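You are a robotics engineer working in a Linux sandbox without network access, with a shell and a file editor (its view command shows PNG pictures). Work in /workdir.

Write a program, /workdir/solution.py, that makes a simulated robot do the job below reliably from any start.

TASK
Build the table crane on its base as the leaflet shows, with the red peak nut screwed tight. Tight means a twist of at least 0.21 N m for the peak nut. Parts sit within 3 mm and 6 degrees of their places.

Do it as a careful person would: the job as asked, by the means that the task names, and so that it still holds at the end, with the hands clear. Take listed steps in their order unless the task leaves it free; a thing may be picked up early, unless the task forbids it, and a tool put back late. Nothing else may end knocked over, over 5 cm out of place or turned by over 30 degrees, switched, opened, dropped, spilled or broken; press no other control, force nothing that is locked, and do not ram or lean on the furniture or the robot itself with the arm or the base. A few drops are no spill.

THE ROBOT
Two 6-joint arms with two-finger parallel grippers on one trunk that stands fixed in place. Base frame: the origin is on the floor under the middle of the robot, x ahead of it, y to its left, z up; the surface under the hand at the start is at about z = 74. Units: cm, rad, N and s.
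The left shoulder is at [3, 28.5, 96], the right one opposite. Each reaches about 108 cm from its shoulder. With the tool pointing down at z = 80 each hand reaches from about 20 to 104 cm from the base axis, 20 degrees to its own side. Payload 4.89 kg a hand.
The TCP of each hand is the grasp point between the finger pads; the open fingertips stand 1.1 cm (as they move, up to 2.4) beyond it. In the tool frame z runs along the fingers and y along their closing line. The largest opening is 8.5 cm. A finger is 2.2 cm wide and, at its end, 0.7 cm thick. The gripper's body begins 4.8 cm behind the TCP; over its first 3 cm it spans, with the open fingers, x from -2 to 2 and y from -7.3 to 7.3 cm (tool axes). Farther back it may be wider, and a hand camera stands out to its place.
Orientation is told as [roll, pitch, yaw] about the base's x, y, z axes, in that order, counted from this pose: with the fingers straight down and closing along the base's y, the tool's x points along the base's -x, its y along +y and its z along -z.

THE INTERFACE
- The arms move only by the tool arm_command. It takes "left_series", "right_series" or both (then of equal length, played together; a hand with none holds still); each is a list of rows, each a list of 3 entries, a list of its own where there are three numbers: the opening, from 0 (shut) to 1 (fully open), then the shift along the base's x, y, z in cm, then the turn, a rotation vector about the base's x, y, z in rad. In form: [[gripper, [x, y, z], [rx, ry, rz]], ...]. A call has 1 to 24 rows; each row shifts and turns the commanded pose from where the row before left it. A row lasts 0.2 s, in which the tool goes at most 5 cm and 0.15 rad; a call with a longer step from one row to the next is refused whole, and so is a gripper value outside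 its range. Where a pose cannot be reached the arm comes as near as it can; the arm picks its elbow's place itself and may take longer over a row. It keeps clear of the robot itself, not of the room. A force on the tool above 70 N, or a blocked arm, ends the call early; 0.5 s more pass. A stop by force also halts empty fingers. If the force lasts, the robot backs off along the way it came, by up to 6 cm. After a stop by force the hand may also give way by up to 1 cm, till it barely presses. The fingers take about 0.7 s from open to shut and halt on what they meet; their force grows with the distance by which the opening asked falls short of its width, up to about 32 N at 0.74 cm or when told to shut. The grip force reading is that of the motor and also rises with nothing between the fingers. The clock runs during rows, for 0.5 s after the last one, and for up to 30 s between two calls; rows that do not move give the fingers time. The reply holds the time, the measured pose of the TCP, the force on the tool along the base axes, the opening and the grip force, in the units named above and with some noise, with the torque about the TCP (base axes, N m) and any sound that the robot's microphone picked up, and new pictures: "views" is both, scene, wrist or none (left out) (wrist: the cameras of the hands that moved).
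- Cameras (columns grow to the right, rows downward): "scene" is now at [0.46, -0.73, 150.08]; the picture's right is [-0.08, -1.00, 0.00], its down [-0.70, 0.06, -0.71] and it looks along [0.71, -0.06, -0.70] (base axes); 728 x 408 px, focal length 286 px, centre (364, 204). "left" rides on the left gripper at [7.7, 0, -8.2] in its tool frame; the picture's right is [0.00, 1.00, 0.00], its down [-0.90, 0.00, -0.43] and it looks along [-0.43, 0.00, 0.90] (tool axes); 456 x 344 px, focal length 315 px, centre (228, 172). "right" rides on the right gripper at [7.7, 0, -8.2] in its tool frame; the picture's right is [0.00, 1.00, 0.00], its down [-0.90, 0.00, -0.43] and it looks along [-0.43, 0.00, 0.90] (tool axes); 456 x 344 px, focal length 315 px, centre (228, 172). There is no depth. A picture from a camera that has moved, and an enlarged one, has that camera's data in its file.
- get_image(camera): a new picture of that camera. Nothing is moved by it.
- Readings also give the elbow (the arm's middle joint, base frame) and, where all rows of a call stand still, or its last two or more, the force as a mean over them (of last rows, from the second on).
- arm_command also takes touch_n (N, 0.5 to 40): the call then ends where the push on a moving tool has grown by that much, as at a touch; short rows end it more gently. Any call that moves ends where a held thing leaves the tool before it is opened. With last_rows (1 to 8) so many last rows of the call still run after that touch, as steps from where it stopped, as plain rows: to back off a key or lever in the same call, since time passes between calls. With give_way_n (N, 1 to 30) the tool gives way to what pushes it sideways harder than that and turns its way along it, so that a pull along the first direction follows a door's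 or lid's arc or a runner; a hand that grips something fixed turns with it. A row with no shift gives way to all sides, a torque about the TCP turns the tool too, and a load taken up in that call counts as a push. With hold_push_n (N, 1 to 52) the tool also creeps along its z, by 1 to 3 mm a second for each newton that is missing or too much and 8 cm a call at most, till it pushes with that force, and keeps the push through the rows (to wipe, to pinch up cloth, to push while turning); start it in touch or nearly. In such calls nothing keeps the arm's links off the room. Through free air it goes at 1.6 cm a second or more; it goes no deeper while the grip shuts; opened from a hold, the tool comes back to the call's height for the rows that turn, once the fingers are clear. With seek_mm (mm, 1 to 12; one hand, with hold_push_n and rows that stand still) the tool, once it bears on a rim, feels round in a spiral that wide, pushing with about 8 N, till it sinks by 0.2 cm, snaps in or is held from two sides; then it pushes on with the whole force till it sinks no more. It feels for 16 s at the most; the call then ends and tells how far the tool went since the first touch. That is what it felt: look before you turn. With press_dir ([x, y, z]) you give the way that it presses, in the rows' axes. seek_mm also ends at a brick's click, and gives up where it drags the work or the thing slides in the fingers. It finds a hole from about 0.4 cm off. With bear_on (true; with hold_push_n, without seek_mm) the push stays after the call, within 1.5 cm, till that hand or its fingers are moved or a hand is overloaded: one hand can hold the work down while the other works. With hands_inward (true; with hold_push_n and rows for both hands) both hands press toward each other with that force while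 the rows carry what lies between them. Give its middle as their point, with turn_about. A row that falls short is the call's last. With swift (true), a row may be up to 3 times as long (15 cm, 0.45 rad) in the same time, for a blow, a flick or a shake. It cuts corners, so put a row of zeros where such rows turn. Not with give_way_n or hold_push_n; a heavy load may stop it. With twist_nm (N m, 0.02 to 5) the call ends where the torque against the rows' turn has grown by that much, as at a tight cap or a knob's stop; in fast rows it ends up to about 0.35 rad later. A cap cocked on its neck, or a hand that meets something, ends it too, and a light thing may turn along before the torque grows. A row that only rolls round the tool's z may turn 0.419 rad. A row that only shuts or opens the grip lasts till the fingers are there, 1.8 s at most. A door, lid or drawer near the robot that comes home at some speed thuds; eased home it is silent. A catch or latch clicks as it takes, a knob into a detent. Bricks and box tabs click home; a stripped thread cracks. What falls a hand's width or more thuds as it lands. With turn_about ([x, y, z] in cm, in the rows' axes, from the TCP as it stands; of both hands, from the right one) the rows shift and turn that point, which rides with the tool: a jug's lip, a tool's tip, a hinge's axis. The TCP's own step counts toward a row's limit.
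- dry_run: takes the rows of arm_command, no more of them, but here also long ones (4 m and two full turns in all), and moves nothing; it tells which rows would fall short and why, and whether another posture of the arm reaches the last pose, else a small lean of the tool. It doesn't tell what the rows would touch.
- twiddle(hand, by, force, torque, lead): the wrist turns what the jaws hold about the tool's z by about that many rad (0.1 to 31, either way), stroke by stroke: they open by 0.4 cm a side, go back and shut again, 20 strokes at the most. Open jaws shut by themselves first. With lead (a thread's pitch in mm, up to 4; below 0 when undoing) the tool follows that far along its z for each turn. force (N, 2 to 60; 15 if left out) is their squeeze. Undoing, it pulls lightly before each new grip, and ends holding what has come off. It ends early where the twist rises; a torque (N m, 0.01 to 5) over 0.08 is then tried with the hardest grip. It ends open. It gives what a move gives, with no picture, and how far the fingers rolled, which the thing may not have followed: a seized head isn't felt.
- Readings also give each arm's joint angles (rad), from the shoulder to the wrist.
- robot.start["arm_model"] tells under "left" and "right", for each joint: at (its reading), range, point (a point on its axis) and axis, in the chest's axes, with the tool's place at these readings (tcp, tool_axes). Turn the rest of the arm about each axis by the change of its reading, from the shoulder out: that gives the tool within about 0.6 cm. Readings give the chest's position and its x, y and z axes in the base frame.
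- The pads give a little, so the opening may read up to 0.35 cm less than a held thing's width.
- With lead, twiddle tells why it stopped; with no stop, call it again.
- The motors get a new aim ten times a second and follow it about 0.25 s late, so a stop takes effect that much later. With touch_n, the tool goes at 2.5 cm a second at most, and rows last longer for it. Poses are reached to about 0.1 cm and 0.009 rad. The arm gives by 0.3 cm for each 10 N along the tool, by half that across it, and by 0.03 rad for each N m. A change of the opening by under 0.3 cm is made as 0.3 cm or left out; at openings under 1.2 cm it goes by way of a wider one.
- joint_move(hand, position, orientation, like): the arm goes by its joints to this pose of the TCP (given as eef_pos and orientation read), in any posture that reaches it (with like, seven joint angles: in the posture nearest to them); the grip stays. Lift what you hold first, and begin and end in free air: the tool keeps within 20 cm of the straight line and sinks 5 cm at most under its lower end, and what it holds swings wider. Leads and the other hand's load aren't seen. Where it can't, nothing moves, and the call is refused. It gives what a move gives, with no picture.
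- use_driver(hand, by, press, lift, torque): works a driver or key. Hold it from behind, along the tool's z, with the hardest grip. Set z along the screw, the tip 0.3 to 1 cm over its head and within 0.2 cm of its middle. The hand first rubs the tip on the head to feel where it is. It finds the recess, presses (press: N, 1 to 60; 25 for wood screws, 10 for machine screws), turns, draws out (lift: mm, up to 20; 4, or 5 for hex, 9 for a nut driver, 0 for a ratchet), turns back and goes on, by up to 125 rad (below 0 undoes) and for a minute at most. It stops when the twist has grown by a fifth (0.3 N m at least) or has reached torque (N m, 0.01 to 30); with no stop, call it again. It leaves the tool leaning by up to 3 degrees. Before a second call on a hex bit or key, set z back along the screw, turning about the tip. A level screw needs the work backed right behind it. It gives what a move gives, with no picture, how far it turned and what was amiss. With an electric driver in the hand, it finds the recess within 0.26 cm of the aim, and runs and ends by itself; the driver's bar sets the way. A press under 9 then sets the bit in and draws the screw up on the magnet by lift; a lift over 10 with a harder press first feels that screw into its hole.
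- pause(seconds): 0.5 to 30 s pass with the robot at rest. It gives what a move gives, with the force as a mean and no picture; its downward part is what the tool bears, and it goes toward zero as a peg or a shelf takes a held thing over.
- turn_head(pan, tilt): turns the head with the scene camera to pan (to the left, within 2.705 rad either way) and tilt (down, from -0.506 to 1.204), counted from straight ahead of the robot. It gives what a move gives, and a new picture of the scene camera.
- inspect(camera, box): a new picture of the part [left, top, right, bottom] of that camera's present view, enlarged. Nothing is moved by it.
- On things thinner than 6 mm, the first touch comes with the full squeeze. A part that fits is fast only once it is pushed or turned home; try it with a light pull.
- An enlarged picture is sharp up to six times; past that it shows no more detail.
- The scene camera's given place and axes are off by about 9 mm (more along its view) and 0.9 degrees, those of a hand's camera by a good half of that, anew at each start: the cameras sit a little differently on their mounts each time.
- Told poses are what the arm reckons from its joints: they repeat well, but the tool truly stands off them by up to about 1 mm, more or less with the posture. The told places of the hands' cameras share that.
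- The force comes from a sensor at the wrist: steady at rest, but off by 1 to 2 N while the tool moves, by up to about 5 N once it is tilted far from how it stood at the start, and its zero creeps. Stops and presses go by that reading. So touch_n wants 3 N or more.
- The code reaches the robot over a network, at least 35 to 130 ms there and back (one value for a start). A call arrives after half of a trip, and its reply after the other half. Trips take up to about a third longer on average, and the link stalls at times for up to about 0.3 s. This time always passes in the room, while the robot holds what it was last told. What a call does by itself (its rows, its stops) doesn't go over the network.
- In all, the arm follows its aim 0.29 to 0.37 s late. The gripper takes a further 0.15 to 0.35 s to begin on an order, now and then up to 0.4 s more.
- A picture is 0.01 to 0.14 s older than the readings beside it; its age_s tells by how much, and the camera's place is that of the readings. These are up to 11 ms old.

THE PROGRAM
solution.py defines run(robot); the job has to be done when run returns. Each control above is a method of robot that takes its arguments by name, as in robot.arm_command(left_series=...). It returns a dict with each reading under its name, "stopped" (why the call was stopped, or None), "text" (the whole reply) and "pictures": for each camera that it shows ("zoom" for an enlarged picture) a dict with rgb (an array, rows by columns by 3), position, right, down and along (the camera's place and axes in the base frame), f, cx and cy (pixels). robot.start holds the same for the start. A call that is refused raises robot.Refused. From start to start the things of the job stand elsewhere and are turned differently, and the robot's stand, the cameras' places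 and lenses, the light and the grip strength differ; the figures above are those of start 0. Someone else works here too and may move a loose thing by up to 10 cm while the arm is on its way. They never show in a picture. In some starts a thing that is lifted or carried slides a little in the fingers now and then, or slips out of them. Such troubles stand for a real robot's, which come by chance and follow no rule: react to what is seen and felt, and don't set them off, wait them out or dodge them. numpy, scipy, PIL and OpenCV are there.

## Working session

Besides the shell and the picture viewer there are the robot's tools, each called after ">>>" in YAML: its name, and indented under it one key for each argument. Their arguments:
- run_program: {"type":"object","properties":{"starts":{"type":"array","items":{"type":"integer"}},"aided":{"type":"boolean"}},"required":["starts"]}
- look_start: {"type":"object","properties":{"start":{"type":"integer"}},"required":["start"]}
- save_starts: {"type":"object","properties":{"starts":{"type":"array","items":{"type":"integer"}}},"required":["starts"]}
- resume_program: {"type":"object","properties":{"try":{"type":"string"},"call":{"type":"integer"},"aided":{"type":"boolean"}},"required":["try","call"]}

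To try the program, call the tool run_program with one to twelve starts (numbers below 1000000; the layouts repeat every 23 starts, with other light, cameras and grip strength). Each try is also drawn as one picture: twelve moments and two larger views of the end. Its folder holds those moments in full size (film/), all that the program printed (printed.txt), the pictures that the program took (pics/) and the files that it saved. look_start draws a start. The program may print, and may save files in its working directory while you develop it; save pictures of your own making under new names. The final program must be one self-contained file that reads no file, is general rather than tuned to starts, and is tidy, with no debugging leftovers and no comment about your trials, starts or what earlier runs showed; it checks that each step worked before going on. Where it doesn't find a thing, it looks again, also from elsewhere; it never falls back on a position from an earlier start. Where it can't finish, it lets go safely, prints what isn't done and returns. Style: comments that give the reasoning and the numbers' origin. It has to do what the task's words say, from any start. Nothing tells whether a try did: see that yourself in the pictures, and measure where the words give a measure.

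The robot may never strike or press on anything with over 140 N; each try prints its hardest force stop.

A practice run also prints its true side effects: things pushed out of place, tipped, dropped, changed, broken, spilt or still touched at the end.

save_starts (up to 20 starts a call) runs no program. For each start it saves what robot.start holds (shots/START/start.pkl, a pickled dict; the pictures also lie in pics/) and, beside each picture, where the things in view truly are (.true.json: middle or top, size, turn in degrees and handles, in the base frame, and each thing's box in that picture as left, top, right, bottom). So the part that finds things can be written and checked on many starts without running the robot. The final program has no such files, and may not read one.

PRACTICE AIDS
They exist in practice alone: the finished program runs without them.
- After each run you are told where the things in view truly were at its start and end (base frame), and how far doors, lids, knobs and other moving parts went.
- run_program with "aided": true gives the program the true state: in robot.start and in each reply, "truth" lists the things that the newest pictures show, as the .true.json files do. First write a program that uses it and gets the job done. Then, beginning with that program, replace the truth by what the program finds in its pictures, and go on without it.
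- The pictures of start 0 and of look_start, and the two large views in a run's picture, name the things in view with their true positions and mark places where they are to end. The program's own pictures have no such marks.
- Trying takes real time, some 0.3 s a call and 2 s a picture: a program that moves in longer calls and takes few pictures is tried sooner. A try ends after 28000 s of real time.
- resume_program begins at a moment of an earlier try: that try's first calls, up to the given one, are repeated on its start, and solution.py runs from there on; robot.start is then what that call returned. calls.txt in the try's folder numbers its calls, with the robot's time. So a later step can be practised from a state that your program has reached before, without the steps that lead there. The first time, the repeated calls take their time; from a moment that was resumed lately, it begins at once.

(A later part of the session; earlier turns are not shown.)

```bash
                    raise Changed('the %s is not where it was' % below.shape.name)
                if not all(self.suits(hand, goal(h), hand.width + SLACK, world.others(thing)) for h in (0, clear)):
                    raise Trouble('as the %s sits in the fingers, the hand has no room at its place' % step.name)
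                if not last:
                    watcher.go(hand, goal(clear))
            if self.seat_part(hand, step, shifted(goal(), aside), clear):
                break
            hand.straight(goal(clear), 4)
        else:
            raise Trouble('the %s does not go in' % step.name)
        self.let_go(hand)
        thing.pose = shifted(world.place, THREAD * UP * (step.name == 'nut'))
        if step.name != 'nut':
            self.check_seated(hand, thing, below)
        if not world.adopt(thing):
            raise Trouble('the %s does not sit in its place' % step.name)

    def seat_part(self, hand, step, goal, clear):
        """Lowers the held part into its place.  Gives whether it went all the way."""
        hand.straight(shifted(goal, clear * UP))
        note('above', hand.tool[:3, 3] - goal[:3, 3])
        # The arm gives by 0.3 cm for each 10 N, so it aims that much lower, and by 0.2 cm more for the doubt in height.
        end = THREAD * (step.name == 'nut')
        stopped = hand.straight(shifted(goal, (end - .2 - .03 * step.push) * UP), GENTLE, touch_n=step.push)
        note('push', stopped, hand.tool[:3, 3] - goal[:3, 3], hand.force)
        return hand.tool[2, 3] - goal[2, 3] < end + SEATED

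    def check_seated(self, hand, thing, below):
        """Looks how a part that was just let go sits; in doubt, again from both sides."""
        world, watcher = self.world, self.watcher
        views = [self.look_back(hand, thing)]
        for doubt, reaches in (([.1, .1, .3, .03, .03, .05], (.3, .15, .1)), (LEANING / 3, (1, .7, .5, .3, .15, .1))):
            watcher.check_built(below, watcher.sights(views, below))
            sights = watcher.sights(views, thing)
            T = fit(thing.shape, world.place, sights, doubt, reaches)
            score, seen = judge(thing.shape, T, sights, True)
            change = inverse(world.place) @ T
            note('seated', thing.shape.name, score, seen, change[:3, 3], turn_vector(change[:3, :3]) / DEG)
            if len(views) > 1 or score > GOOD + .1 and length(change[:3, 3]) < SEATED:
                break
            views += watcher.look_at(hand, thing.middle, 22, (1.3, .3), (-1.3, .3))
        thing.pose, thing.resting = T, False
        if score < GOOD:
            self.forget(thing)
            raise Changed('the %s is not to be seen in its place' % thing.shape.name)

    def reach_nut(self):
        """Brings open fingers round the nut's ring from straight above."""
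        world, watcher, (jib, nut) = self.world, self.watcher, self.world.crane[JIB:NUT + 1]
        options = self.planner.options(nut.shape, nut.pose, world.others(nut), LIFT, .01)
        own = np.array([grip.cost for grip in nut.shape.grips])
        hand = min(self.hands, key=lambda h: (options[h][0] + own).min() - (h is watcher.active))
        k = (options[hand][0] + own).argmin()
        if np.isinf(options[hand][0][k]):
            raise Stuck('no hand reaches the nut')
        self.aim, grip, before = options[hand][1][k], nut.shape.grips[k], nut.pose
        watcher.go(hand, shifted(self.aim, 5 * UP), grip.open)
        watcher.check_built(jib, watcher.sights([hand.look()], jib))
        self.go_round(hand, shifted(self.aim, (nut.pose - before)[:3, 3] * [1, 1, 0]), 'nut')
        hand.width = grip.width
        return hand

    def tighten(self):
        """Screws the nut down until the twist rises, and checks that it is then on its seat."""
        world, watcher, hand = self.world, self.watcher, self.watcher.active
        jib, nut = world.crane[JIB:NUT + 1]
        if length(hand.tool[:3, 3] - nut.middle) > 2 or tilts(hand.tool) > 3 * DEG:
            hand = self.reach_nut()
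        above_nut = hand.tool[2, 3] - nut.pose[2, 3]
        # The thread takes about 38 rad.  The wrist drifts as it twiddles, so it is centred again every 9 rad.
        for _ in range(7):
            hand.straight(pose(nut.pose[:3, 3] + above_nut * UP, swing(hand.tool[:3, 2], -UP) @ hand.tool[:3, :3]), 4)
            reply = hand.read(self.robot.twiddle(hand=hand.side, by=9., lead=PITCH_MM, torque=TORQUE))
            hand.opening = hand.gap / FULL_GAP
            views, seat_z = [hand.look()], seat(STEPS[NUT - 1], jib.pose)[2, 3]
            nut.pose = upright(nut.pose, max(nut.pose[2, 3] - reply['fingers rolled'] * PITCH_MM / 20 / math.pi, seat_z))
            if watcher.check_built(nut, watcher.sights(views, nut)) is False:
                world.crane = world.crane[:NUT]
                self.forget(nut)
                raise Changed('the nut is not on its stud')
            height = nut.pose[2, 3] - seat_z
            note('twiddle', reply['stopped'], reply['fingers rolled'], height, reply[hand.side + '_torque'], hand.tool[:3, 3] - nut.pose[:3, 3])
            if 'torque' in (reply['stopped'] or ''):
                self.tight = height < SEATED
                if self.tight:
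                    nut.pose = seat(STEPS[NUT - 1], jib.pose)
                    break
                # It binds above its seat, so it is eased by a quarter turn to let it settle.
                hand.read(self.robot.twiddle(hand=hand.side, by=-1.5))
        hand.straight(shifted(hand.tool, LIFT * UP))
        if not self.tight:
            raise Stuck('the nut does not get tight')

    def square_up(self):
        """Checks the crane and turns the jib back in line with the base.  Tightening twists the tower by the play of its joints."""
        world, (base, jib) = self.world, (self.world.crane[0], self.world.crane[JIB])
        for last in (False, False, True):
            self.watcher.audit()
            twist = heading(inverse(base.pose) @ jib.pose)
            note('twist', twist / DEG, (inverse(base.pose) @ jib.pose)[:3, 3], turn_vector((inverse(base.pose) @ jib.pose)[:3, :3]) / DEG)
            # 0.9 degrees are under 3 mm at the jib's tip.
            if abs(twist) < .9 * DEG or last:
                return
            hand = self.reach_nut()
            hand.set_gap(0)
            # The twist limit is far under what would undo the nut.
            stopped = hand.straight(turned_about(hand.tool, jib.pose[:3, 3], turn(-twist * UP)), 8, twist_nm=.1)
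            note('turned', stopped)
            self.let_go(hand)
            hand.straight(shifted(hand.tool, LIFT * UP))
            deck = world.crane[JIB - 1]
            world.shift(deck, turned_about(deck.pose, jib.pose[:3, 3], turn(-twist * UP)))

    def withdraw(self):
        """Leaves nothing in the fingers and takes both hands away from the table."""
        for hand in sorted(self.hands, key=lambda hand: hand is not self.watcher.active):
            try:
                if hand.holds:
                    self.put_down(hand, self.planner.way_down(hand), LIFT)
            except (Trouble, self.robot.Refused) as trouble:
                print('Letting go: %s.' % trouble)
            try:
                if hand.holds:
                    hand.straight(shifted(hand.tool, (self.world.table - hand.tool[2, 3]) * UP), 10, touch_n=3)
            except (Trouble, self.robot.Refused) as trouble:
                print('Letting go: %s.' % trouble)
            try:
                if hand.holds:
                    self.let_go(hand)
                self.watcher.go(hand, hand.rest)
            except (Trouble, self.robot.Refused) as trouble:
                print('Drawing back: %s.' % trouble)


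def run(robot):
    builder = Builder(robot)
    try:
        builder.build()
        print('The crane is built and its nut is tight.')
    except Trouble as trouble:
        left = [step.name for step in STEPS[max(len(builder.world.crane) - 1, 0):]]
        print('Gave up: %s. Not built in: %s. The nut is %s.'
              % (trouble, ', '.join(left) or 'nothing', 'tight' if builder.tight else 'not tight'))
    builder.withdraw()
EOF
sed -i "s/,harness.fmt(getattr(C.judge,'last',())) if a\[0\] in('built','seated','in hand','refit') else '')/)/" dev/replay.py
./build.sh && python dev/replay.py 013 47 | cut -c1-150 | tail -12; python - <<'EOF'
import pickle,sys
sys.path.insert(0,'/workdir/dev')
S=pickle.load(open('/workdir/shots/0/start.pkl','rb')); print(S.keys()); print({k:v for k,v in S['pictures']['left'].items() if k!='rgb'})
F=pickle.load(open('/workdir/dev/fixed.pkl','rb')); print({k:{n:(None if T is None else T[:2,3].round(0).tolist()) for n,T in v.items()} for k,v in F.items()})
EOF
```

```text
 35    55 cpu  19 found stand 0.82 [84.53 -31.78 76.54] 0.49 0
 35    55 cpu  21 move right slab True 0.39 0.00 0.42
 38    80 cpu  21 refit slab 0.97 [0.09 0.00]
 39    83 cpu  21 at pick None [0.14 0.02 0.25]
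 40    85 cpu  21 gap 3.59 3.60
 42    88 cpu  21 in hand slab 0.93 [0.13 -0.04 0.25] [-0.76 -0.80 -0.14] 3.59
 42    88 cpu  21 built base 0.85 0.63 [0.03 0.01 0.00] [0.02 0.00 0.08]
 44    90 cpu  21 in hand slab 0.93 [0.00 0.00 -0.01] [0.15 -0.12 0.01] 3.59
 44    90 cpu  21 built base 0.86 1.22 [0.00 0.01 -0.01] [-0.05 0.05 -0.00]
 45    91 cpu  21 above [-0.03 -0.04 3.41]
 47    97 cpu  21 push stopped in row 11 (right hand): the force on the [-0.00 -0.06 0.01] [0.50 0.20 0.30]
END end
dict_keys(['stopped', 'text', 't', 'left_eef_pos', 'left_orientation', 'left_wrist_force', 'left_torque', 'left_finger_gap', 'left_grip_force', 'left_joint angles', 'left_elbow', 'right_eef_pos', 'right_orientation', 'right_wrist_force', 'right_torque', 'right_finger_gap', 'right_grip_force', 'right_joint angles', 'right_elbow', 'chest position', 'chest axes', 'head pan, tilt', 'pictures', 'arm_model'])
{'position': array([ 55.17,  15.39, 107.66]), 'right': array([ 3.0e-04,  1.0e+00, -1.9e-03]), 'down': array([9.032e-01, 5.000e-04, 4.292e-01]), 'along': array([ 0.4292, -0.0019, -0.9032]), 'f': 314.6, 'cx': 228.0, 'cy': 172.0, 'age_s': 0.028}
{0: {'leaflet': [107.0, -8.0], 'stand': [86.0, -33.0]}, 1: {'leaflet': [104.0, -12.0], 'stand': [84.0, -37.0]}, 2: {'leaflet': [100.0, -12.0], 'stand': [86.0, -32.0]}, 3: {'leaflet': [106.0, -2.0], 'stand': [85.0, -32.0]}, 4: {'leaflet': [106.0, -12.0], 'stand': [84.0, -32.0]}, 5: {'leaflet': [104.0, 9.0], 'stand': [84.0, -27.0]}, 6: {'leaflet': [103.0, 2.0], 'stand': [85.0, -22.0]}, 7: {'leaflet': [107.0, -12.0], 'stand': [85.0, -37.0]}, 8: {'leaflet': [103.0, 12.0], 'stand': [84.0, -22.0]}, 9: {'leaflet': [103.0, 9.0], 'stand': [85.0, -27.0]}, 10: {'leaflet': [110.0, 7.0], 'stand': [90.0, -26.0]}, 11: {'leaflet': [104.0, -17.0], 'stand': [84.0,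 -38.0]}, 12: {'leaflet': [101.0, 8.0], 'stand': [86.0, -27.0]}, 13: {'leaflet': [104.0, 2.0], 'stand': [84.0, -31.0]}, 14: {'leaflet': [107.0, -4.0], 'stand': [90.0, -23.0]}, 15: {'leaflet': [104.0, 5.0], 'stand': [85.0, -22.0]}, 16: {'leaflet': [103.0, -1.0], 'stand': [85.0, -27.0]}, 17: {'leaflet': [100.0, -26.0], 'stand': [84.0, -41.0]}, 18: {'leaflet': [105.0, -16.0], 'stand': [85.0, -42.0]}, 19: {'leaflet': [105.0, 2.0], 'stand': [85.0, -32.0]}}
```

```bash
cd /workdir; ls; ls dev src; wc -l src/*.py; cat build.sh; cat solution.py
```

```text
build.sh
dev
pics
runs
shots
solution.py
src
start0
tr.py
x.sh
dev:
__pycache__
cal1.pkl
col0.py
crane.py
ed.py
ex.py
fit0.py
fit1.pkl
fit19.pkl
fit2.pkl
fixed.pkl
g13.py
geo.py
harness.py
models0.py
mounts.pkl
rec.py
replay.py
sheet.py
show.py
t1.py
t2.py
t3.py
t4.py
t5.py
t6.py
t7.py
t8.py
t9.py
truth.py
vt.py
xlib.py

src:
a_head.py
b_kit.py
c_body.py
d_world.py
e_hand.py
f_plan.py
g_view.py
h_search.py
i_watch.py
j_build.py
   117 src/a_head.py
   187 src/b_kit.py
   145 src/c_body.py
   139 src/d_world.py
    94 src/e_hand.py
   385 src/f_plan.py
   211 src/g_view.py
   206 src/h_search.py
   331 src/i_watch.py
   355 src/j_build.py
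  2170 total
#!/bin/bash
# joins the sections into one program
cat /workdir/src/[a-z]_*.py > /workdir/dev/crane.py
import sys; sys.path.insert(0,'/workdir/dev')
import harness
def run(robot): harness.run(robot)
```

```bash
cd /workdir; cat src/a_head.py src/b_kit.py src/c_body.py
```

```text
"""Builds the table crane.

The hand cameras find the parts by fitting measured models of them to the
pictures.  A planner picks hand, grip and way for each part, and sets a part
down for a new grip where one grip can't serve both ends.  Each part is looked
at before it is taken, in the hand above its place, and again once it is there.

Units are cm, rad and N.  A pose is a 4 x 4 matrix in the robot's base frame.
"""
import collections
import functools
import itertools
import math

import cv2
import numpy as np
from scipy.optimize import least_squares
from scipy.spatial import ConvexHull
from scipy.spatial.transform import Rotation

UP = np.array([0., 0., 1.])
DEG = math.pi / 180


def note(*a):
    pass


class Trouble(Exception):
    """A step went wrong; the text says how."""
    weight = 1    # how much of the patience with one step it uses up


class Dropped(Trouble):
    """The part has left the fingers."""


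class Changed(Trouble):
    """Something isn't where the plan has it."""


class Stuck(Trouble):
    """Trying again is unlikely to help."""
    weight = 4


def first(pair):
    return pair[0]


# ------------------------------------------------------------ rigid motions

def unit(v):
    v = np.asarray(v, float)
    return v / np.maximum(np.linalg.norm(v, axis=-1, keepdims=True), 1e-12)


def length(v):
    return float(np.linalg.norm(v))


def turn(vector):
    """Rotation matrix of a rotation vector (or of a stack of them)."""
    return Rotation.from_rotvec(vector).as_matrix()


def turn_vector(R):
    return Rotation.from_matrix(R).as_rotvec()


def pose(p=(0, 0, 0), R=np.eye(3)):
    p, R = np.asarray(p, float), np.asarray(R, float)
    T = np.zeros(np.broadcast_shapes(p.shape[:-1], R.shape[:-2]) + (4, 4))
    T[..., :3, :3], T[..., :3, 3], T[..., 3, 3] = R, p, 1
    return T


def spin(angle):
    """Pose (or stack of poses) turned about z."""
    return pose(R=turn(np.multiply.outer(angle, UP)))


def inverse(T):
    R = np.swapaxes(T[..., :3, :3], -1, -2)
    return pose(-(R @ T[..., :3, 3:])[..., 0], R)


def apply(T, points):
    return np.asarray(points) @ np.swapaxes(T[..., :3, :3], -1, -2) + T[..., None, :3, 3]


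def shifted(T, d):
    return pose(T[..., :3, 3] + d, T[..., :3, :3])


def turned_about(T, point, R):
    return pose(point) @ pose(R=R) @ pose(-np.asarray(point)) @ T


def apart(A, B):
    """Distance and angle between two poses."""
    return length(A[:3, 3] - B[:3, 3]), length(turn_vector(A[:3, :3].T @ B[:3, :3]))


def lean(T):
    """Angle between a pose's z axis and the vertical."""
    return np.arccos(np.clip(T[..., 2, 2], -1, 1))


def swing(a, b):
    """The least rotation that takes the unit vector a to b."""
    axis = np.cross(a, b)
    if length(axis) < 1e-9:
        axis = np.cross(a, [.6, .8, 0])
    return turn(unit(axis) * math.acos(np.clip(np.dot(a, b), -1, 1)))


# ------------------------------------------------------------------ the kit

def outline(a, b, r, z):
    """Corners of a rectangle with half sides a, b and corner radius r, at height z."""
    if r >= max(a, b):
        t = (np.arange(24) + .5) * math.pi / 12
        xy = r * np.c_[np.cos(t), np.sin(t)]
    else:
        xy = []
        for k, (sx, sy) in enumerate([(1, 1), (-1, 1), (-1, -1), (1, -1)]):
            t = (k + np.linspace(0, 1, 4 if r else 1)) * math.pi / 2
            xy.append(np.c_[sx * (a - r) + r * np.cos(t), sy * (b - r) + r * np.sin(t)])
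        xy = np.vstack(xy)
    return np.c_[xy, np.full(len(xy), float(z))]


def block(z0, z1, a, b, r=0.):
    return [(z0, a, b, r), (z1, a, b, r)]


def lathe(*rings):
    return [(z, r, r, r) for z, r in rings]


def spread(half, step):
    """Evenly spread values from -half to half, at most step apart."""
    return np.linspace(-half, half, int(math.ceil(2 * half / step - 1e-6)) + 1)


def grid(*axes):
    return np.array(list(itertools.product(*axes)), float)


class Shape:
    """A kind of part: edges and colours for the cameras, solids and grips for the planner."""

    def __init__(self, name, turns, colour, step=.15):
        self.name, self.colour, self.step = name, colour, step
        # The turns about z that leave the part looking and fitting the same.
        self.alike = spin(np.arange(turns) * 2 * math.pi / turns)
        self.round = turns > 4
        self.edges, self.pieces, self.hulls, self.prisms = [], [], [], []
        self.balls, self.faces = [], []

    def line(self, a, b, n1, n2, sharp, weight=1.):
        """Sample points of an edge between two faces with the normals n1 and n2."""
        size = length(b - a)
        n = max(1, round(size / self.step))
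        for t in (np.arange(n) + .5) / n:
            self.edges.append(np.r_[a + t * (b - a), (b - a) / size, n1, n2, sharp, weight * size / n])

    def body(self, profile, at=(0, 0), colour=None, drawn=1., opaque=True):
        """A convex piece; profile lists (z, half x, half y, corner radius) from below.  drawn: how much its edges count."""
        rings = [outline(a, b, r, z) + [*at, 0] for z, a, b, r in profile]
        sides = [unit(np.cross(np.roll(lo, -1, 0) - lo, hi - lo)) for lo, hi in zip(rings, rings[1:])]
        m = len(rings[0])
        if drawn:
            normals = [np.tile(-UP, (m, 1))] + sides + [np.tile(UP, (m, 1))]
            for k, i in itertools.product(range(len(rings)), range(m)):
                self.line(rings[k][i], rings[k][(i + 1) % m], normals[k][i], normals[k + 1][i], True, drawn)
                if k:
                    self.line(rings[k - 1][i], rings[k][i], sides[k - 1][i - 1], sides[k - 1][i], m == 4, drawn)
        z0, z1 = profile[0][0], profile[-1][0]
        _, a, b, r = max(profile, key=lambda ring: ring[1])
        half, middle = np.array([a, b, (z1 - z0) / 2]), np.array([*at, (z0 + z1) / 2])
        self.prisms.append(np.r_[middle, half, r])
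        # Balls that fill the piece stand for it while it is carried.
        size = np.clip(half.min(), .1, .7)
        for p in grid(*[spread(max(h - size, 0), 1.) for h in half]):
            if prism_distance(p, half, r) < -.6 * size:
                self.balls.append(np.r_[middle + p, size + .1])
        corners = np.vstack(rings)
        self.pieces.append((corners, colour or self.colour))
        if opaque:
            self.hulls.append((np.unique(ConvexHull(corners).equations.round(5), axis=0), corners, colour or self.colour))
        return self

    def rim(self, z, a, b, r, at=(0, 0), normal=UP):
        """The edge of a hole or a mark in a level face."""
        ring = outline(a, b, r, z) + [*at, 0]
        for p, q in zip(ring, np.roll(ring, -1, 0)):
            self.line(p, q, normal, normal, True)
        return self

    def face(self, axis, middle, half, cost=0.):
        """A block (middle, half sizes) that the pads may take across the given axis."""
        self.faces.append((axis, np.array(middle, float), np.array(half, float), cost))
        return self

    def likest(self, T, other):
        """Of the poses that are alike to T, the one that is turned most like another."""
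        poses = T @ self.alike
        return poses[(poses[:, :3, :3] * other[:3, :3]).sum((1, 2)).argmax()]

    def finish(self, weight_at, *downs):
        """downs: for each way in which the part can lie, its direction that then points down; the usual one first."""
        self.edges, self.prisms, self.balls = np.reshape(self.edges, (-1, 14)), np.array(self.prisms), np.array(self.balls)
        corners = np.vstack([corners for corners, _ in self.pieces])
        self.corners = corners[ConvexHull(corners).vertices]
        self.middle = np.array(weight_at, float)
        self.radius = np.linalg.norm(self.corners - self.middle, axis=1).max()
        self.grips = list_grips(self)
        self.rests = [pose((self.corners @ down).max() * UP, swing(down, -UP)) for down in unit(downs)]
        return self


def prism_distance(p, half, r):
    """Signed distance of points from an upright block with corner radius r, centred on 0."""
    q = np.abs(p) - half
    qx, qy, qz = q[..., 0] + r, q[..., 1] + r, q[..., 2]
    side = np.hypot(np.maximum(qx, 0), np.maximum(qy, 0)) + np.minimum(np.maximum(qx, qy), 0) - r
    return np.hypot(np.maximum(side, 0), np.maximum(qz, 0)) + np.minimum(np.maximum(side, qz), 0)


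def make_kit():
    """The kit's parts, as measured in close-ups.  Each origin lies where the part bears on the one below."""
    x, y = np.eye(3)[:2]

    def spigot(z):
        return block(z, z + 1, 1.5, 1.5, .2) + [(z + 1.2, 1.3, 1.3, .1)]

    base = Shape('base', 1, 'dark', .25).body(block(0, 1, 8, 6.5, .6))
    base.body(block(1, 1.6, 2.2, 2.2, .2), colour='orange').body(spigot(1.6), colour='orange')
    for at in grid((-5.8, 5.8), (-2.8, 2.8)):
        base.body(lathe((1, .3), (3.65, .3), (3.8, .2)), at, 'any')
    base.body(block(1, 1.01, 3.2, .15), (0, -6.2), 'yellow')
    base.face(0, (0, 0, 2.2), (1.5, 1.3, .4)).face(1, (0, 0, 2.2), (1.3, 1.5, .4)).finish((0, 0, .6), -UP)

    slab = Shape('slab', 2, 'stone').body(block(0, 1.6, 1.8, 4.5, .25))
    for at in ((0, -2.8), (0, 2.8)):
        slab.rim(0, .34, .34, .34, at, -UP).rim(1.6, .34, .34, .34, at)
    slab.face(0, (0, 0, .8), (1.8, 4.2, .8)).face(2, (0, 0, .8), (1.8, 4.2, .8), .5).finish((0, 0, .8), -UP, x, y)

    mast = Shape('mast', 4, 'orange').body(block(0, 5.4, 2.2, 2.2, .2)).body(spigot(5.4))
    mast.face(0, (0, 0, 3.9), (2.2, 2, 1.5)).finish((0, 0, 3), -UP, x, UP)

    deck = Shape('deck', 1, 'black').body(block(0, 1.3, 2.2, 2.2, .2)).body(lathe((1.3, 2.68), (1.7, 2.68)))
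    deck.body(block(1.8, 2.3, 2.2, 3.8, .1), (0, -1.6))
    deck.body(lathe((2.3, .4), (5.35, .4), (5.5, .3)), colour='any')
    deck.body(lathe((2.3, .3), (3.7, .3), (3.8, .2)), (-1.4, 0), 'any')
    deck.body(block(2.3, 3.15, .7, .7, .15) + [(3.3, .55, .55, .1)], (0, -3.9))
    deck.face(0, (0, 0, 1.5), (2.68, .6, .2))
    deck.finish((0, -.5, 1.6), -UP, (.94, 0, -.33), (-.94, 0, -.33), (0, .94, -.33),
                (.86, 0, .51), (-.86, 0, .51), (0, .85, .53), (0, -.47, .88))

    jib = Shape('jib', 1, 'orange', .2).body(block(0, 2.2, 2.2, 1.5))
    jib.body(block(0, .4, 4.8, 1.8), (-7, 0)).body(block(.4, 1.2, 4, 1.8), (-7.8, 0))
    jib.body(block(0, 2.2, .2, 1.3), (15.9, 0)).body(block(0, 1, 1.5, 1.4), (17.5, 0))
    # The three chords are six-sided rods, which square bars match only roughly.
    for side, z in ((-1.1, .15), (1.1, .15), (0, 2.05)):
        jib.body(block(z - .15, z + .15, 6.75, .155), (8.95, side), drawn=.3)
    jib.body(block(0, 1.5, 6.75, .9), (8.95, 0), 'any', drawn=0, opaque=False)
    jib.rim(1.2, 1.55, 1.35, 0, (-5.7, 0)).rim(1.2, .65, 1.45, 0, (-8.95, 0)).rim(1.2, .65, 1.45, 0, (-10.75, 0))
    jib.rim(2.2, .45, .45, .45).rim(2.2, .34, .34, .34, (-1.4, 0)).rim(1, .8, .8, .8, (17.5, 0))
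    jib.face(1, (0, 0, 1.1), (2.2, 1.5, 1.1)).finish((2, 0, .8), -UP, y, -y, UP)

    nut = Shape('nut', 24, 'red', .1).body(lathe((0, .87), (.5, .87))).body(lathe((.5, 1.39), (1.6, 1.39)))
    nut.body(block(1.6, 3.6, .7, .7, .2), drawn=0, opaque=False)
    nut.body(lathe((3.6, 1), (3.8, 1), (4.4, .2))).rim(0, .45, .45, .45, normal=-UP)
    nut.face(1, (0, 0, 1.05), (.3, 1.39, .55)).finish((0, 0, 1.7), (.98, 0, .18), -UP)

    hook = Shape('hook', 24, 'yellow', .1).body(lathe((0, 1.2), (1.5, 1.2), (1.6, 1.1)))
    hook.body(lathe((-.9, .55), (-.7, .75), (0, .75))).body(lathe((-2.6, .11), (-.9, .11)), colour='any')
    hook.body(lathe((-3.8, .35), (-3.6, .55), (-2.8, .55), (-2.6, .35)))
    hook.body(lathe((-5, .5), (-3.8, .5)), colour='any', drawn=0, opaque=False)
    hook.face(1, (0, 0, .95), (.3, 1.2, .53)).finish((0, 0, .1), (.98, 0, -.17), UP)

    winch = Shape('winch', 2, 'blue', .1).body([(0, 1.4, 1.2, .1)] + block(.1, 1.2, 1.5, 1.3, .2))
    for side in (-1.15, 1.15):
        winch.body(block(1.2, 2.9, 1.1, .15) + [(3, 1.02, .07, 0)], (0, side))
    winch.body(block(1.3, 2.8, .7, 1), colour='any', drawn=0)
    winch.face(1, (0, 0, 2.1), (1.1, 1.3, .9)).finish((0, 0, 1.3), -UP, y, (.97, 0, .23), UP)

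    cab = Shape('cab', 2, 'white', .1).body(block(0, 2.9, 1.5, 1.4, .25) + [(3, 1.42, 1.32, .17)])
    cab.face(0, (0, 0, 1.9), (1.5, 1.15, 1)).face(1, (0, 0, 1.9), (1.25, 1.4, 1)).finish((0, 0, 1.5), -UP, x, y, UP)

    weight = Shape('counterweight', 2, 'stone', .1)
    weight.body([(0, .5, 1.3, .05)] + block(.1, 2.93, .6, 1.4, .1) + [(3, .53, 1.33, .05)])
    weight.face(1, (0, 0, 2), (.5, 1.4, .9)).face(0, (0, 0, 2), (.6, 1.3, .9), .2).finish((0, 0, 1.5), -UP, x, y, UP)

    # The hook's stand is screwed to the table.
    stand = Shape('stand', 4, 'dark').body(block(0, 5.3, 2, 2, .4)).rim(5.3, .85, .85, .85).finish((0, 0, 2.65), -UP)
    # An A3 sheet, with a margin at its sides; it leans back by 16 degrees or a little more.
    leaflet = Shape('leaflet', 1, 'any').body(block(-1, 30, 1.5, 22.5), (1.5, 0), drawn=0).finish((1.5, 0, 15), -UP)
    return {s.name: s for s in (leaflet, base, mast, jib, deck, stand, slab, cab, winch, nut, hook, weight)}


# --------------------------------------------------------- the robot's body

FULL_GAP = 8.53    # the gap that the fingers read when told to open fully
SLACK = .5         # room between each pad and the part as the fingers go round it
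# Fingers straight down, closing along the base's y: the zero of the told orientations.
FINGERS_DOWN = np.diag([-1., 1., -1.])


def fingertip(gap):
    """How far the tips stand beyond the TCP.  Each finger swings on a link of 5.7 cm."""
    return math.sqrt(5.7 ** 2 - (gap / 2 - .6) ** 2) - 3.28


def chain(a, b, radius, xs=(0,)):
    """Balls along a link from a to b, given as (y, z) in the tool frame."""
    steps = np.linspace(0, 1, int(math.dist(a, b) / (1.3 * radius)) + 2)
    return [(x, *(np.array(a) * (1 - t) + np.array(b) * t), radius) for t in steps for x in xs]


def pad_balls(gap):
    """Balls (x, y, z, radius) that fill both pads: 2.2 wide, 3.75 long, 0.7 thick at the end and 1 behind it."""
    y, tip = gap / 2, fingertip(gap)
    one = np.array(chain((y + .37, tip - .33), (y + .37, tip - .6), .37, (-.77, -.26, .26, .77))
                   + chain((y + .52, tip - 1.1), (y + .55, tip - 3.5), .52, (-.62, 0, .62)))
    return np.vstack([one, one * [1, -1, 1, 1]])


def gripper_balls(gap):
    """Balls that fill the rest of the gripper, measured in side views of it."""
    y, tip = gap / 2, fingertip(gap)
    knuckle, corner = (y + .65, tip - 4.3), (y + 2.4, tip - 4.8)
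    elbow = (5.4 + .11 * gap, -6.1 - .28 * gap)
    one = np.array(chain(knuckle, (1.3, -7.6), .65, (-1.3, 0, 1.3)) + chain(knuckle, corner, .7, (-.7, .7))
                   + chain(corner, elbow, .8, (-1, 0, 1)) + chain(elbow, (3, -8.3), .9))
    palm = [(x, y, -5.9, 1.15) for x in (-.9, .9) for y in (-1.5, 0, 1.5)] + [(0, -2, -8, 2.2), (0, 2, -8, 2.2)]
    barrel = [(2.3 * math.cos(t), 2.3 * math.sin(t), -11, 1.6) for t in np.arange(8) * math.pi / 4]
    barrel += [(0, 0, z, 4.2) for z in (-14, -17, -20)]
    cameras = [(8.3, 0, -9.5, 2.1), (5.5, 0, -11.3, 1.2)] + [(-4.3, y, z, 1.4) for y in (-.8, .8) for z in (-9, -11)]
    return np.vstack([one, one * [1, -1, 1, 1], palm, barrel, cameras])


class Grip:
    """A way to hold a part: the tool's pose in the part's frame."""

    def __init__(self, tool, width, cost):
        self.tool, self.width, self.cost = tool, width, cost
        self.pitch = math.acos(np.clip(-tool[2, 2], -1, 1))
        self.open = width + 2 * SLACK


def list_grips(shape):
    """Grips on each pair of faces, from all sides and at several depths."""
    grips = []
    for axis, middle, half, cost in shape.faces:
        width, tip = 2 * half[axis], fingertip(2 * half[axis])
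        spots = middle + grid(*[[0] if k == axis else spread(half[k] - .05, .12) for k in range(3)])
        # A good grip has 3.5 cm^2 of the face under the pads, or all of a smaller one.
        size = 4 * np.prod(half) / half[axis]
        enough = min(3.5 / size, 1)
        balls = np.vstack([pad_balls(width + 2 * SLACK), gripper_balls(width)])
        start = -UP if axis < 2 else np.array([1., 0, 0])
        # A half turn of the part stands in for a half turn of the hand.
        signs = (1,) if len(shape.alike) > 1 and axis < 2 else (1, -1)
        for sign, angle in itertools.product(signs, np.arange(-170, 181, 10) * DEG):
            y = sign * np.eye(3)[axis]
            z = turn(angle * y) @ start
            R = np.c_[np.cross(y, z), y, z]
            # The small round parts need the pads off centre, to keep their corners off the table when tilted.
            slides = (0, -.35, .35) if shape.round and 25 * DEG < abs(angle) < 65 * DEG else (0,)
            for depth, slide in itertools.product((1.3, .9, .55, .25, 0, -.3), slides):
                tool = pose(middle + R @ [slide, 0, depth - tip], R)
                local = apply(inverse(tool), spots)
                under = (np.abs(local[:, 0]) < 1.1) & (local[:, 2] < tip) & (local[:, 2] > tip - 3.75)
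                share = min(under.mean() / enough, 1)
                if share < (.7 if size < 1.3 else .37):
                    continue
                points = apply(tool, balls[:, :3])
                if min((prism_distance(points - p[:3], p[3:6], p[6]) - balls[:, 3]).min() for p in shape.prisms) > .25:
                    # Seen along its axis, a round part doesn't show how it leans in the fingers.
                    blind = shape.round and abs(unit(apply(tool, [[7.7, 0, -8.2]])[0] - middle)[2]) > .9
                    grips.append(Grip(tool, width, cost + 1 - share + .05 * abs(depth - .9) + .1 * abs(slide) + .6 * blind))
    return grips


class Arm:
    """The arm's links, from the robot's own model.  The elbow stays up and the wrist points outward."""

    def __init__(self, start, side):
        model, chest = start['arm_model'][side], np.array(start['chest position'])
        root, shoulder, _, elbow, wrist1, wrist2, wrist3 = np.array(model['point']) + chest
        across = np.array(model['axis'][1])
        self.root = root
        self.offsets = [(p - root) @ across for p in (shoulder, elbow, wrist2)]
        self.upper = length(np.cross(elbow - shoulder, across))
        self.fore = length(np.cross(wrist1 - elbow, across))
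        z = np.array(model['tool_axes'][2])
        self.wrist = length(np.cross(wrist3 - wrist2, z))
        self.hand = (np.array(model['tcp']) + chest - wrist2) @ z
        self.roll_limit = model['range'][6][1] - .08

    def frame(self, p, z):
        """For tools at p pointing along z: the wrist's centre, the arm plane's normal, the wrist link's direction."""
        centre = p - self.hand * z
        d = centre - self.root
        far = np.maximum(np.hypot(d[:, 0], d[:, 1]), 20)
        heading = np.arctan2(d[:, 1], d[:, 0]) - np.arcsin(self.offsets[2] / far)
        across = np.c_[-np.sin(heading), np.cos(heading), 0 * heading]
        return centre, across, unit(np.cross(z, across))

    def rolls(self, T):
        """The last joint's angle: zero with the camera on the robot's side."""
        link = self.frame(T[:, :3, 3], T[:, :3, 2])[2]
        return np.arctan2((link * T[:, :3, 1]).sum(1), -(link * T[:, :3, 0]).sum(1))

    def tools(self, p, z, roll):
        link = self.frame(p, z)[2]
        side = np.cross(link, z)
        c, s = np.cos(roll)[:, None], np.sin(roll)[:, None]
        return pose(p, np.stack([s * side - c * link, c * side + s * link, z], 2))

    def spare(self, T):
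        """How much farther the arm could stretch; negative also where the wrist can't take the pose."""
        centre, across, link = self.frame(T[:, :3, 3], T[:, :3, 2])
        span = np.linalg.norm(centre - self.wrist * link - self.offsets[2] * across - self.root, axis=1)
        # Within 30 degrees of the plane's normal the wrist swings wildly for small turns of the tool.
        wrist_ok = (np.abs((T[:, :3, 2] * across).sum(1)) < .87) & (np.abs(self.rolls(T)) < self.roll_limit)
        return np.where(wrist_ok & (span > 25), self.upper + self.fore - span, -1.)

    def balls(self, T):
        """Centres (poses x balls x 3) and radii of balls that cover the arm from the elbow to the wrist."""
        centre, across, link = self.frame(T[:, :3, 3], T[:, :3, 2])
        second = centre - self.wrist * link
        first = second + (self.offsets[1] - self.offsets[2]) * across
        shoulder = self.root + self.offsets[1] * across
        span = np.linalg.norm(first - shoulder, axis=1, keepdims=True)
        out = (first - shoulder) / span
        along = np.minimum((span ** 2 + self.upper ** 2 - self.fore ** 2) / (2 * span), self.upper)
        elbow = shoulder + along * out + np.sqrt(self.upper ** 2 - along ** 2) * np.cross(out, across)
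        inward = unit(second - first)
        centres = [centre, centre - 2.5 * T[:, :3, 2], centre - 5 * link, second, second - 2.5 * link,
                   first - 2.5 * inward, first + 4 * inward, first + 8 * inward]
        centres += [first + t * (elbow - first) for t in np.linspace(0, 1, 10)]
        return np.stack(centres, 1), np.r_[np.full(8, 4.8), np.linspace(4.8, 5.5, 9), 7.5]
```

```bash
cd /workdir; cat src/d_world.py src/e_hand.py
```

```text
# ------------------------------------------------- the table and what is on it

class Step:
    """One part of the crane: its kind, the earlier part that takes it, and its place in that part's frame."""

    def __init__(self, name, on, at, depth, push):
        self.name, self.on, self.at = name, on, np.array(at, float)
        self.depth = depth    # how far it slides from the first possible touch to its seat
        self.push = push      # the force to seat it with; the tower would lean under more than 3 N beside its axis


# The leaflet's order.  The base is part 0; its x runs along the jib, its FRONT stripe is at -y.
STEPS = [Step('slab', 0, (5.8, 0, 1), 2.8, 12), Step('slab', 0, (-5.8, 0, 1), 2.8, 12),
         Step('slab', 0, (5.8, 0, 2.6), 1.2, 12), Step('slab', 0, (-5.8, 0, 2.6), 1.2, 12),
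         Step('mast', 0, (0, 0, 1.6), 1.2, 12), Step('mast', 5, (0, 0, 5.4), 1.2, 10), Step('mast', 6, (0, 0, 5.4), 1.2, 10),
         Step('deck', 7, (0, 0, 5.4), 1.2, 10), Step('jib', 8, (0, 0, 2.3), 3.2, 8), Step('nut', 9, (0, 0, 2.2), 1, 3),
         Step('hook', 9, (17.5, 0, 1), 5, 3), Step('winch', 9, (-5.7, 0, .4), .8, 3), Step('cab', 8, (0, -3.9, 2.3), 1, 3),
         Step('counterweight', 9, (-8.95, 0, .4), .8, 3), Step('counterweight', 9, (-10.75, 0, .4), .8, 3)]
COUNTS = collections.Counter(['base', 'stand'] + [step.name for step in STEPS])
JIB, NUT = 9, 10    # their numbers in the crane
SEATED = .35        # under half of the shallowest fit's depth
THREAD = .75        # the nut meets its thread this far above its seat


def heading(T):
    return math.atan2(T[1, 0], T[0, 0])


def upright(T, z=None):
    """A pose without its lean; at another height, if one is given."""
    return shifted(spin(heading(T)), np.r_[T[:2, 3], T[2, 3] if z is None else z])


def seat(step, below):
    """A step's pose on the part below: upright, whatever that part's slight lean."""
    return shifted(spin(heading(below)), apply(below, step.at[None])[0])


class Thing:
    """One part, where it is believed to be."""

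    def __init__(self, shape, T, resting=True):
        self.shape, self.pose = shape, T
        self.resting = resting    # it lies flat on a known floor, as against leaning on something

    @property
    def middle(self):
        return apply(self.pose, self.shape.middle[None])[0]

    @property
    def balls(self):
        return apply(self.pose, self.shape.balls[:, :3])[None], self.shape.balls[:, 3]


class World:
    def __init__(self, table):
        self.table = table
        self.kit = make_kit()
        self.things = []
        self.crane = []                  # the base and the parts built on it, in order
        self.spots = np.zeros((0, 2))    # places on the table where a part may be set down

    def all(self, name):
        return [t for t in self.things if t.shape.name == name]

    def loose(self, name=None):
        return [t for t in self.things if t.shape.grips and t not in self.crane and name in (None, t.shape.name)]

    def others(self, *things):
        return [t for t in self.things if t not in things]

    def foreseen(self, base=None):
        """The whole crane as it will stand; on the base where it is, or on one at another pose."""
        parts = list(self.crane) if base is None else [Thing(self.kit['base'], base)]
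        for step in STEPS[len(parts) - 1:]:
            parts.append(Thing(self.kit[step.name], seat(step, parts[step.on].pose)))
        return parts

    @property
    def step(self):
        """The step that comes next; None once all are done."""
        return STEPS[len(self.crane) - 1] if 0 < len(self.crane) <= len(STEPS) else None

    @property
    def place(self):
        return seat(self.step, self.crane[self.step.on].pose)

    def adopt(self, thing):
        """Counts a part as built in, if it sits in the next step's place.  Gives whether it does."""
        name, place = thing.shape.name, self.place
        T = thing.shape.likest(thing.pose, place)
        aside, height = length(T[:2, 3] - place[:2, 3]), T[2, 3] - place[2, 3]
        askew = lean(T) if thing.shape.round else apart(T, place)[1]
        if name != self.step.name or askew > 5 * DEG or aside > SEATED or not -SEATED < height < SEATED + THREAD * (name == 'nut'):
            return False
        # The jib hangs a little askew until the nut is tight; the other parts sit level.
        thing.pose = T if name == 'jib' else upright(T, None if name == 'nut' else place[2, 3])
        thing.resting = True
        self.crane.append(thing)
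        return True

    def shift(self, thing, T):
        """Gives a thing a new pose, and takes along what is built on it."""
        change, thing.pose = T @ inverse(thing.pose), T
        for step, part in zip(STEPS, self.crane[1:]):
            if self.crane[step.on] is thing:
                self.shift(part, change @ part.pose)

    def room(self, points, radii, things, floor=0.):
        """For each set of balls (sets x balls x 3), its least distance, up to 3 cm, from the things and from a floor over the table."""
        # The table's height is known best of all, so room above it counts double.
        room = np.minimum(2 * (points[..., 2] - radii - self.table - np.reshape(floor, (-1, 1))) - .15, 3)
        for thing in things:
            near = np.linalg.norm(points - thing.middle, axis=-1) < thing.shape.radius + radii + 3
            if near.any():
                prisms = thing.shape.prisms
                local = apply(inverse(thing.pose), points[near])[:, None] - prisms[:, :3]
                distance = prism_distance(local, prisms[:, 3:6], prisms[:, 6]).min(1)
                room[near] = np.minimum(room[near], distance - np.broadcast_to(radii, near.shape)[near])
        return room.min(-1)

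    def part_room(self, thing, things):
        return self.room(*thing.balls, things, -9)[0]

    def hand_room(self, arm, tools, gap, things, load=None, floor=0.):
        """The least room round the arm and its load (balls in the tool frame) for each tool pose."""
        # The farther from the pads, the less exact the model; the balls grow by that doubt.
        balls = [pad_balls(gap), gripper_balls(gap) + [0, 0, 0, .25]]
        balls = np.vstack(balls if load is None else balls + [load])
        centres, radii = arm.balls(tools)
        points = np.concatenate([apply(tools, balls[:, :3]), centres], 1)
        return self.room(points, np.r_[balls[:, 3], radii + .7], things, floor)


def carried(shape, tool_in_part):
    """The balls of a held part, in the tool frame."""
    return np.c_[apply(inverse(tool_in_part), shape.balls[:, :3]), shape.balls[:, 3]]


# ------------------------------------------------------------------- a hand

ROW_CM, ROW_RAD = 4.6, .138    # a little under what a row may do


def line(A, B):
    """Poses from A to B, finely spaced, along a straight line and about one axis."""
    distance, angle = apart(A, B)
    t = np.linspace(0, 1, int(max(distance / .5, angle / .015)) + 2)[:, None]
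    R = turn(t * turn_vector(B[:3, :3] @ A[:3, :3].T)) @ A[:3, :3]
    return pose(A[:3, 3] * (1 - t) + B[:3, 3] * t, R)


def row_poses(leg, slow=1.):
    """Picks the rows' ends from finely spaced poses.  The first and last row are short: the arm lags and would cut corners."""
    turns = np.linalg.norm(turn_vector(leg[1:, :3, :3] @ np.swapaxes(leg[:-1, :3, :3], 1, 2)), axis=1)
    shifts = np.linalg.norm(np.diff(leg[:, :3, 3], axis=0), axis=1)
    clock = np.r_[0, np.cumsum(np.maximum(shifts / ROW_CM, turns / ROW_RAD) * slow + 1e-9)]
    if clock[-1] < .35:
        return leg[-1:]
    shares = np.r_[.35, np.ones(max(0, math.ceil(clock[-1] - .7))), .35]
    poses = []
    for at in np.interp(np.cumsum(shares) / shares.sum() * clock[-1], clock, np.arange(len(leg))):
        i = min(int(at), len(leg) - 2)
        A, B, t = leg[i], leg[i + 1], at - i
        poses.append(pose(A[:3, 3] * (1 - t) + B[:3, 3] * t, turn(t * turn_vector(B[:3, :3] @ A[:3, :3].T)) @ A[:3, :3]))
    return np.array(poses)


class Hand:
    def __init__(self, robot, side):
        self.robot, self.side = robot, side
        self.arm = Arm(robot.start, side)
        # Where it waits: beside its shoulder, high up, out of the other arm's way.
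        self.rest = self.arm.tools(np.array([[42, 48 if side == 'left' else -48, 108.]]), -UP[None], np.zeros(1))[0]
        self.opening = 1.
        self.holds = None    # the part in the fingers
        self.grip = None     # the tool's pose in that part's frame
        self.width = 0.      # the part's width between the pads
        self.offset = np.zeros(3)    # from its told position to the true one
        self.read(robot.start)
        picture = robot.start['pictures'][side]
        # Pixel centres lie half a pixel off the told coordinates.
        self.lens = picture['f'], np.array([picture['cx'], picture['cy']]) - .5, np.array(picture['rgb'].shape[1::-1])
        axes = Rotation.from_matrix(np.array([picture[k] for k in ('right', 'down', 'along')]).T).as_matrix()
        self.mount = inverse(self.tool) @ pose(picture['position'], axes)
        self.white = np.full(3, 150, np.float32)    # what the table's green last made of white

    def look(self):
        rgb = self.robot.get_image(camera=self.side)['pictures'][self.side]['rgb']
        return View(self, self.tool, self.gap).expose(rgb)

    def read(self, reply):
        R = Rotation.from_euler('xyz', reply[self.side + '_orientation']).as_matrix()
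        self.tool = pose(reply[self.side + '_eef_pos'] + self.offset, R @ FINGERS_DOWN)
        self.gap = reply[self.side + '_finger_gap']
        self.force = np.array(reply[self.side + '_wrist_force'])
        if self.holds:
            self.holds.pose = self.tool @ inverse(self.grip)
        return reply

    def rows(self, rows, **options):
        """Runs rows of (shift, turn); tells why they were stopped, if they were."""
        series = [[self.opening, [float(x) for x in shift], [float(x) for x in angle]] for shift, angle in rows]
        reply = self.read(self.robot.arm_command(**{self.side + '_series': series}, **options))
        if self.holds and (self.gap < .5 or 'left the tool' in (reply['stopped'] or '')):
            raise Dropped('the %s has left the fingers' % self.holds.shape.name)
        return reply['stopped']

    def follow(self, legs, slow=1., **options):
        """Moves along the legs.  A row of rest at the end lets the arm settle on its aim."""
        poses = np.concatenate([row_poses(leg, slow) for leg in legs] + [legs[-1][-1:]])
        before = np.concatenate([legs[0][:1], poses[:-1]])
        rows = list(zip(poses[:, :3, 3] - before[:, :3, 3],
                        turn_vector(poses[:, :3, :3] @ np.swapaxes(before[:, :3, :3], 1, 2))))
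        for part in np.array_split(np.arange(len(rows)), math.ceil(len(rows) / 24)):
            stopped = self.rows([rows[i] for i in part], **options)
            if stopped:
                return stopped
        return None

    def straight(self, T, slow=1., **options):
        return self.follow([line(self.tool, T)], slow, **options)

    @property
    def load(self):
        return carried(self.holds.shape, self.grip) if self.holds else None

    def set_gap(self, gap):
        """Sets the fingers and waits for them.  A gap of 0 grips with full force."""
        self.opening = min(gap / FULL_GAP, 1.)
        self.rows([(np.zeros(3), np.zeros(3))])
```

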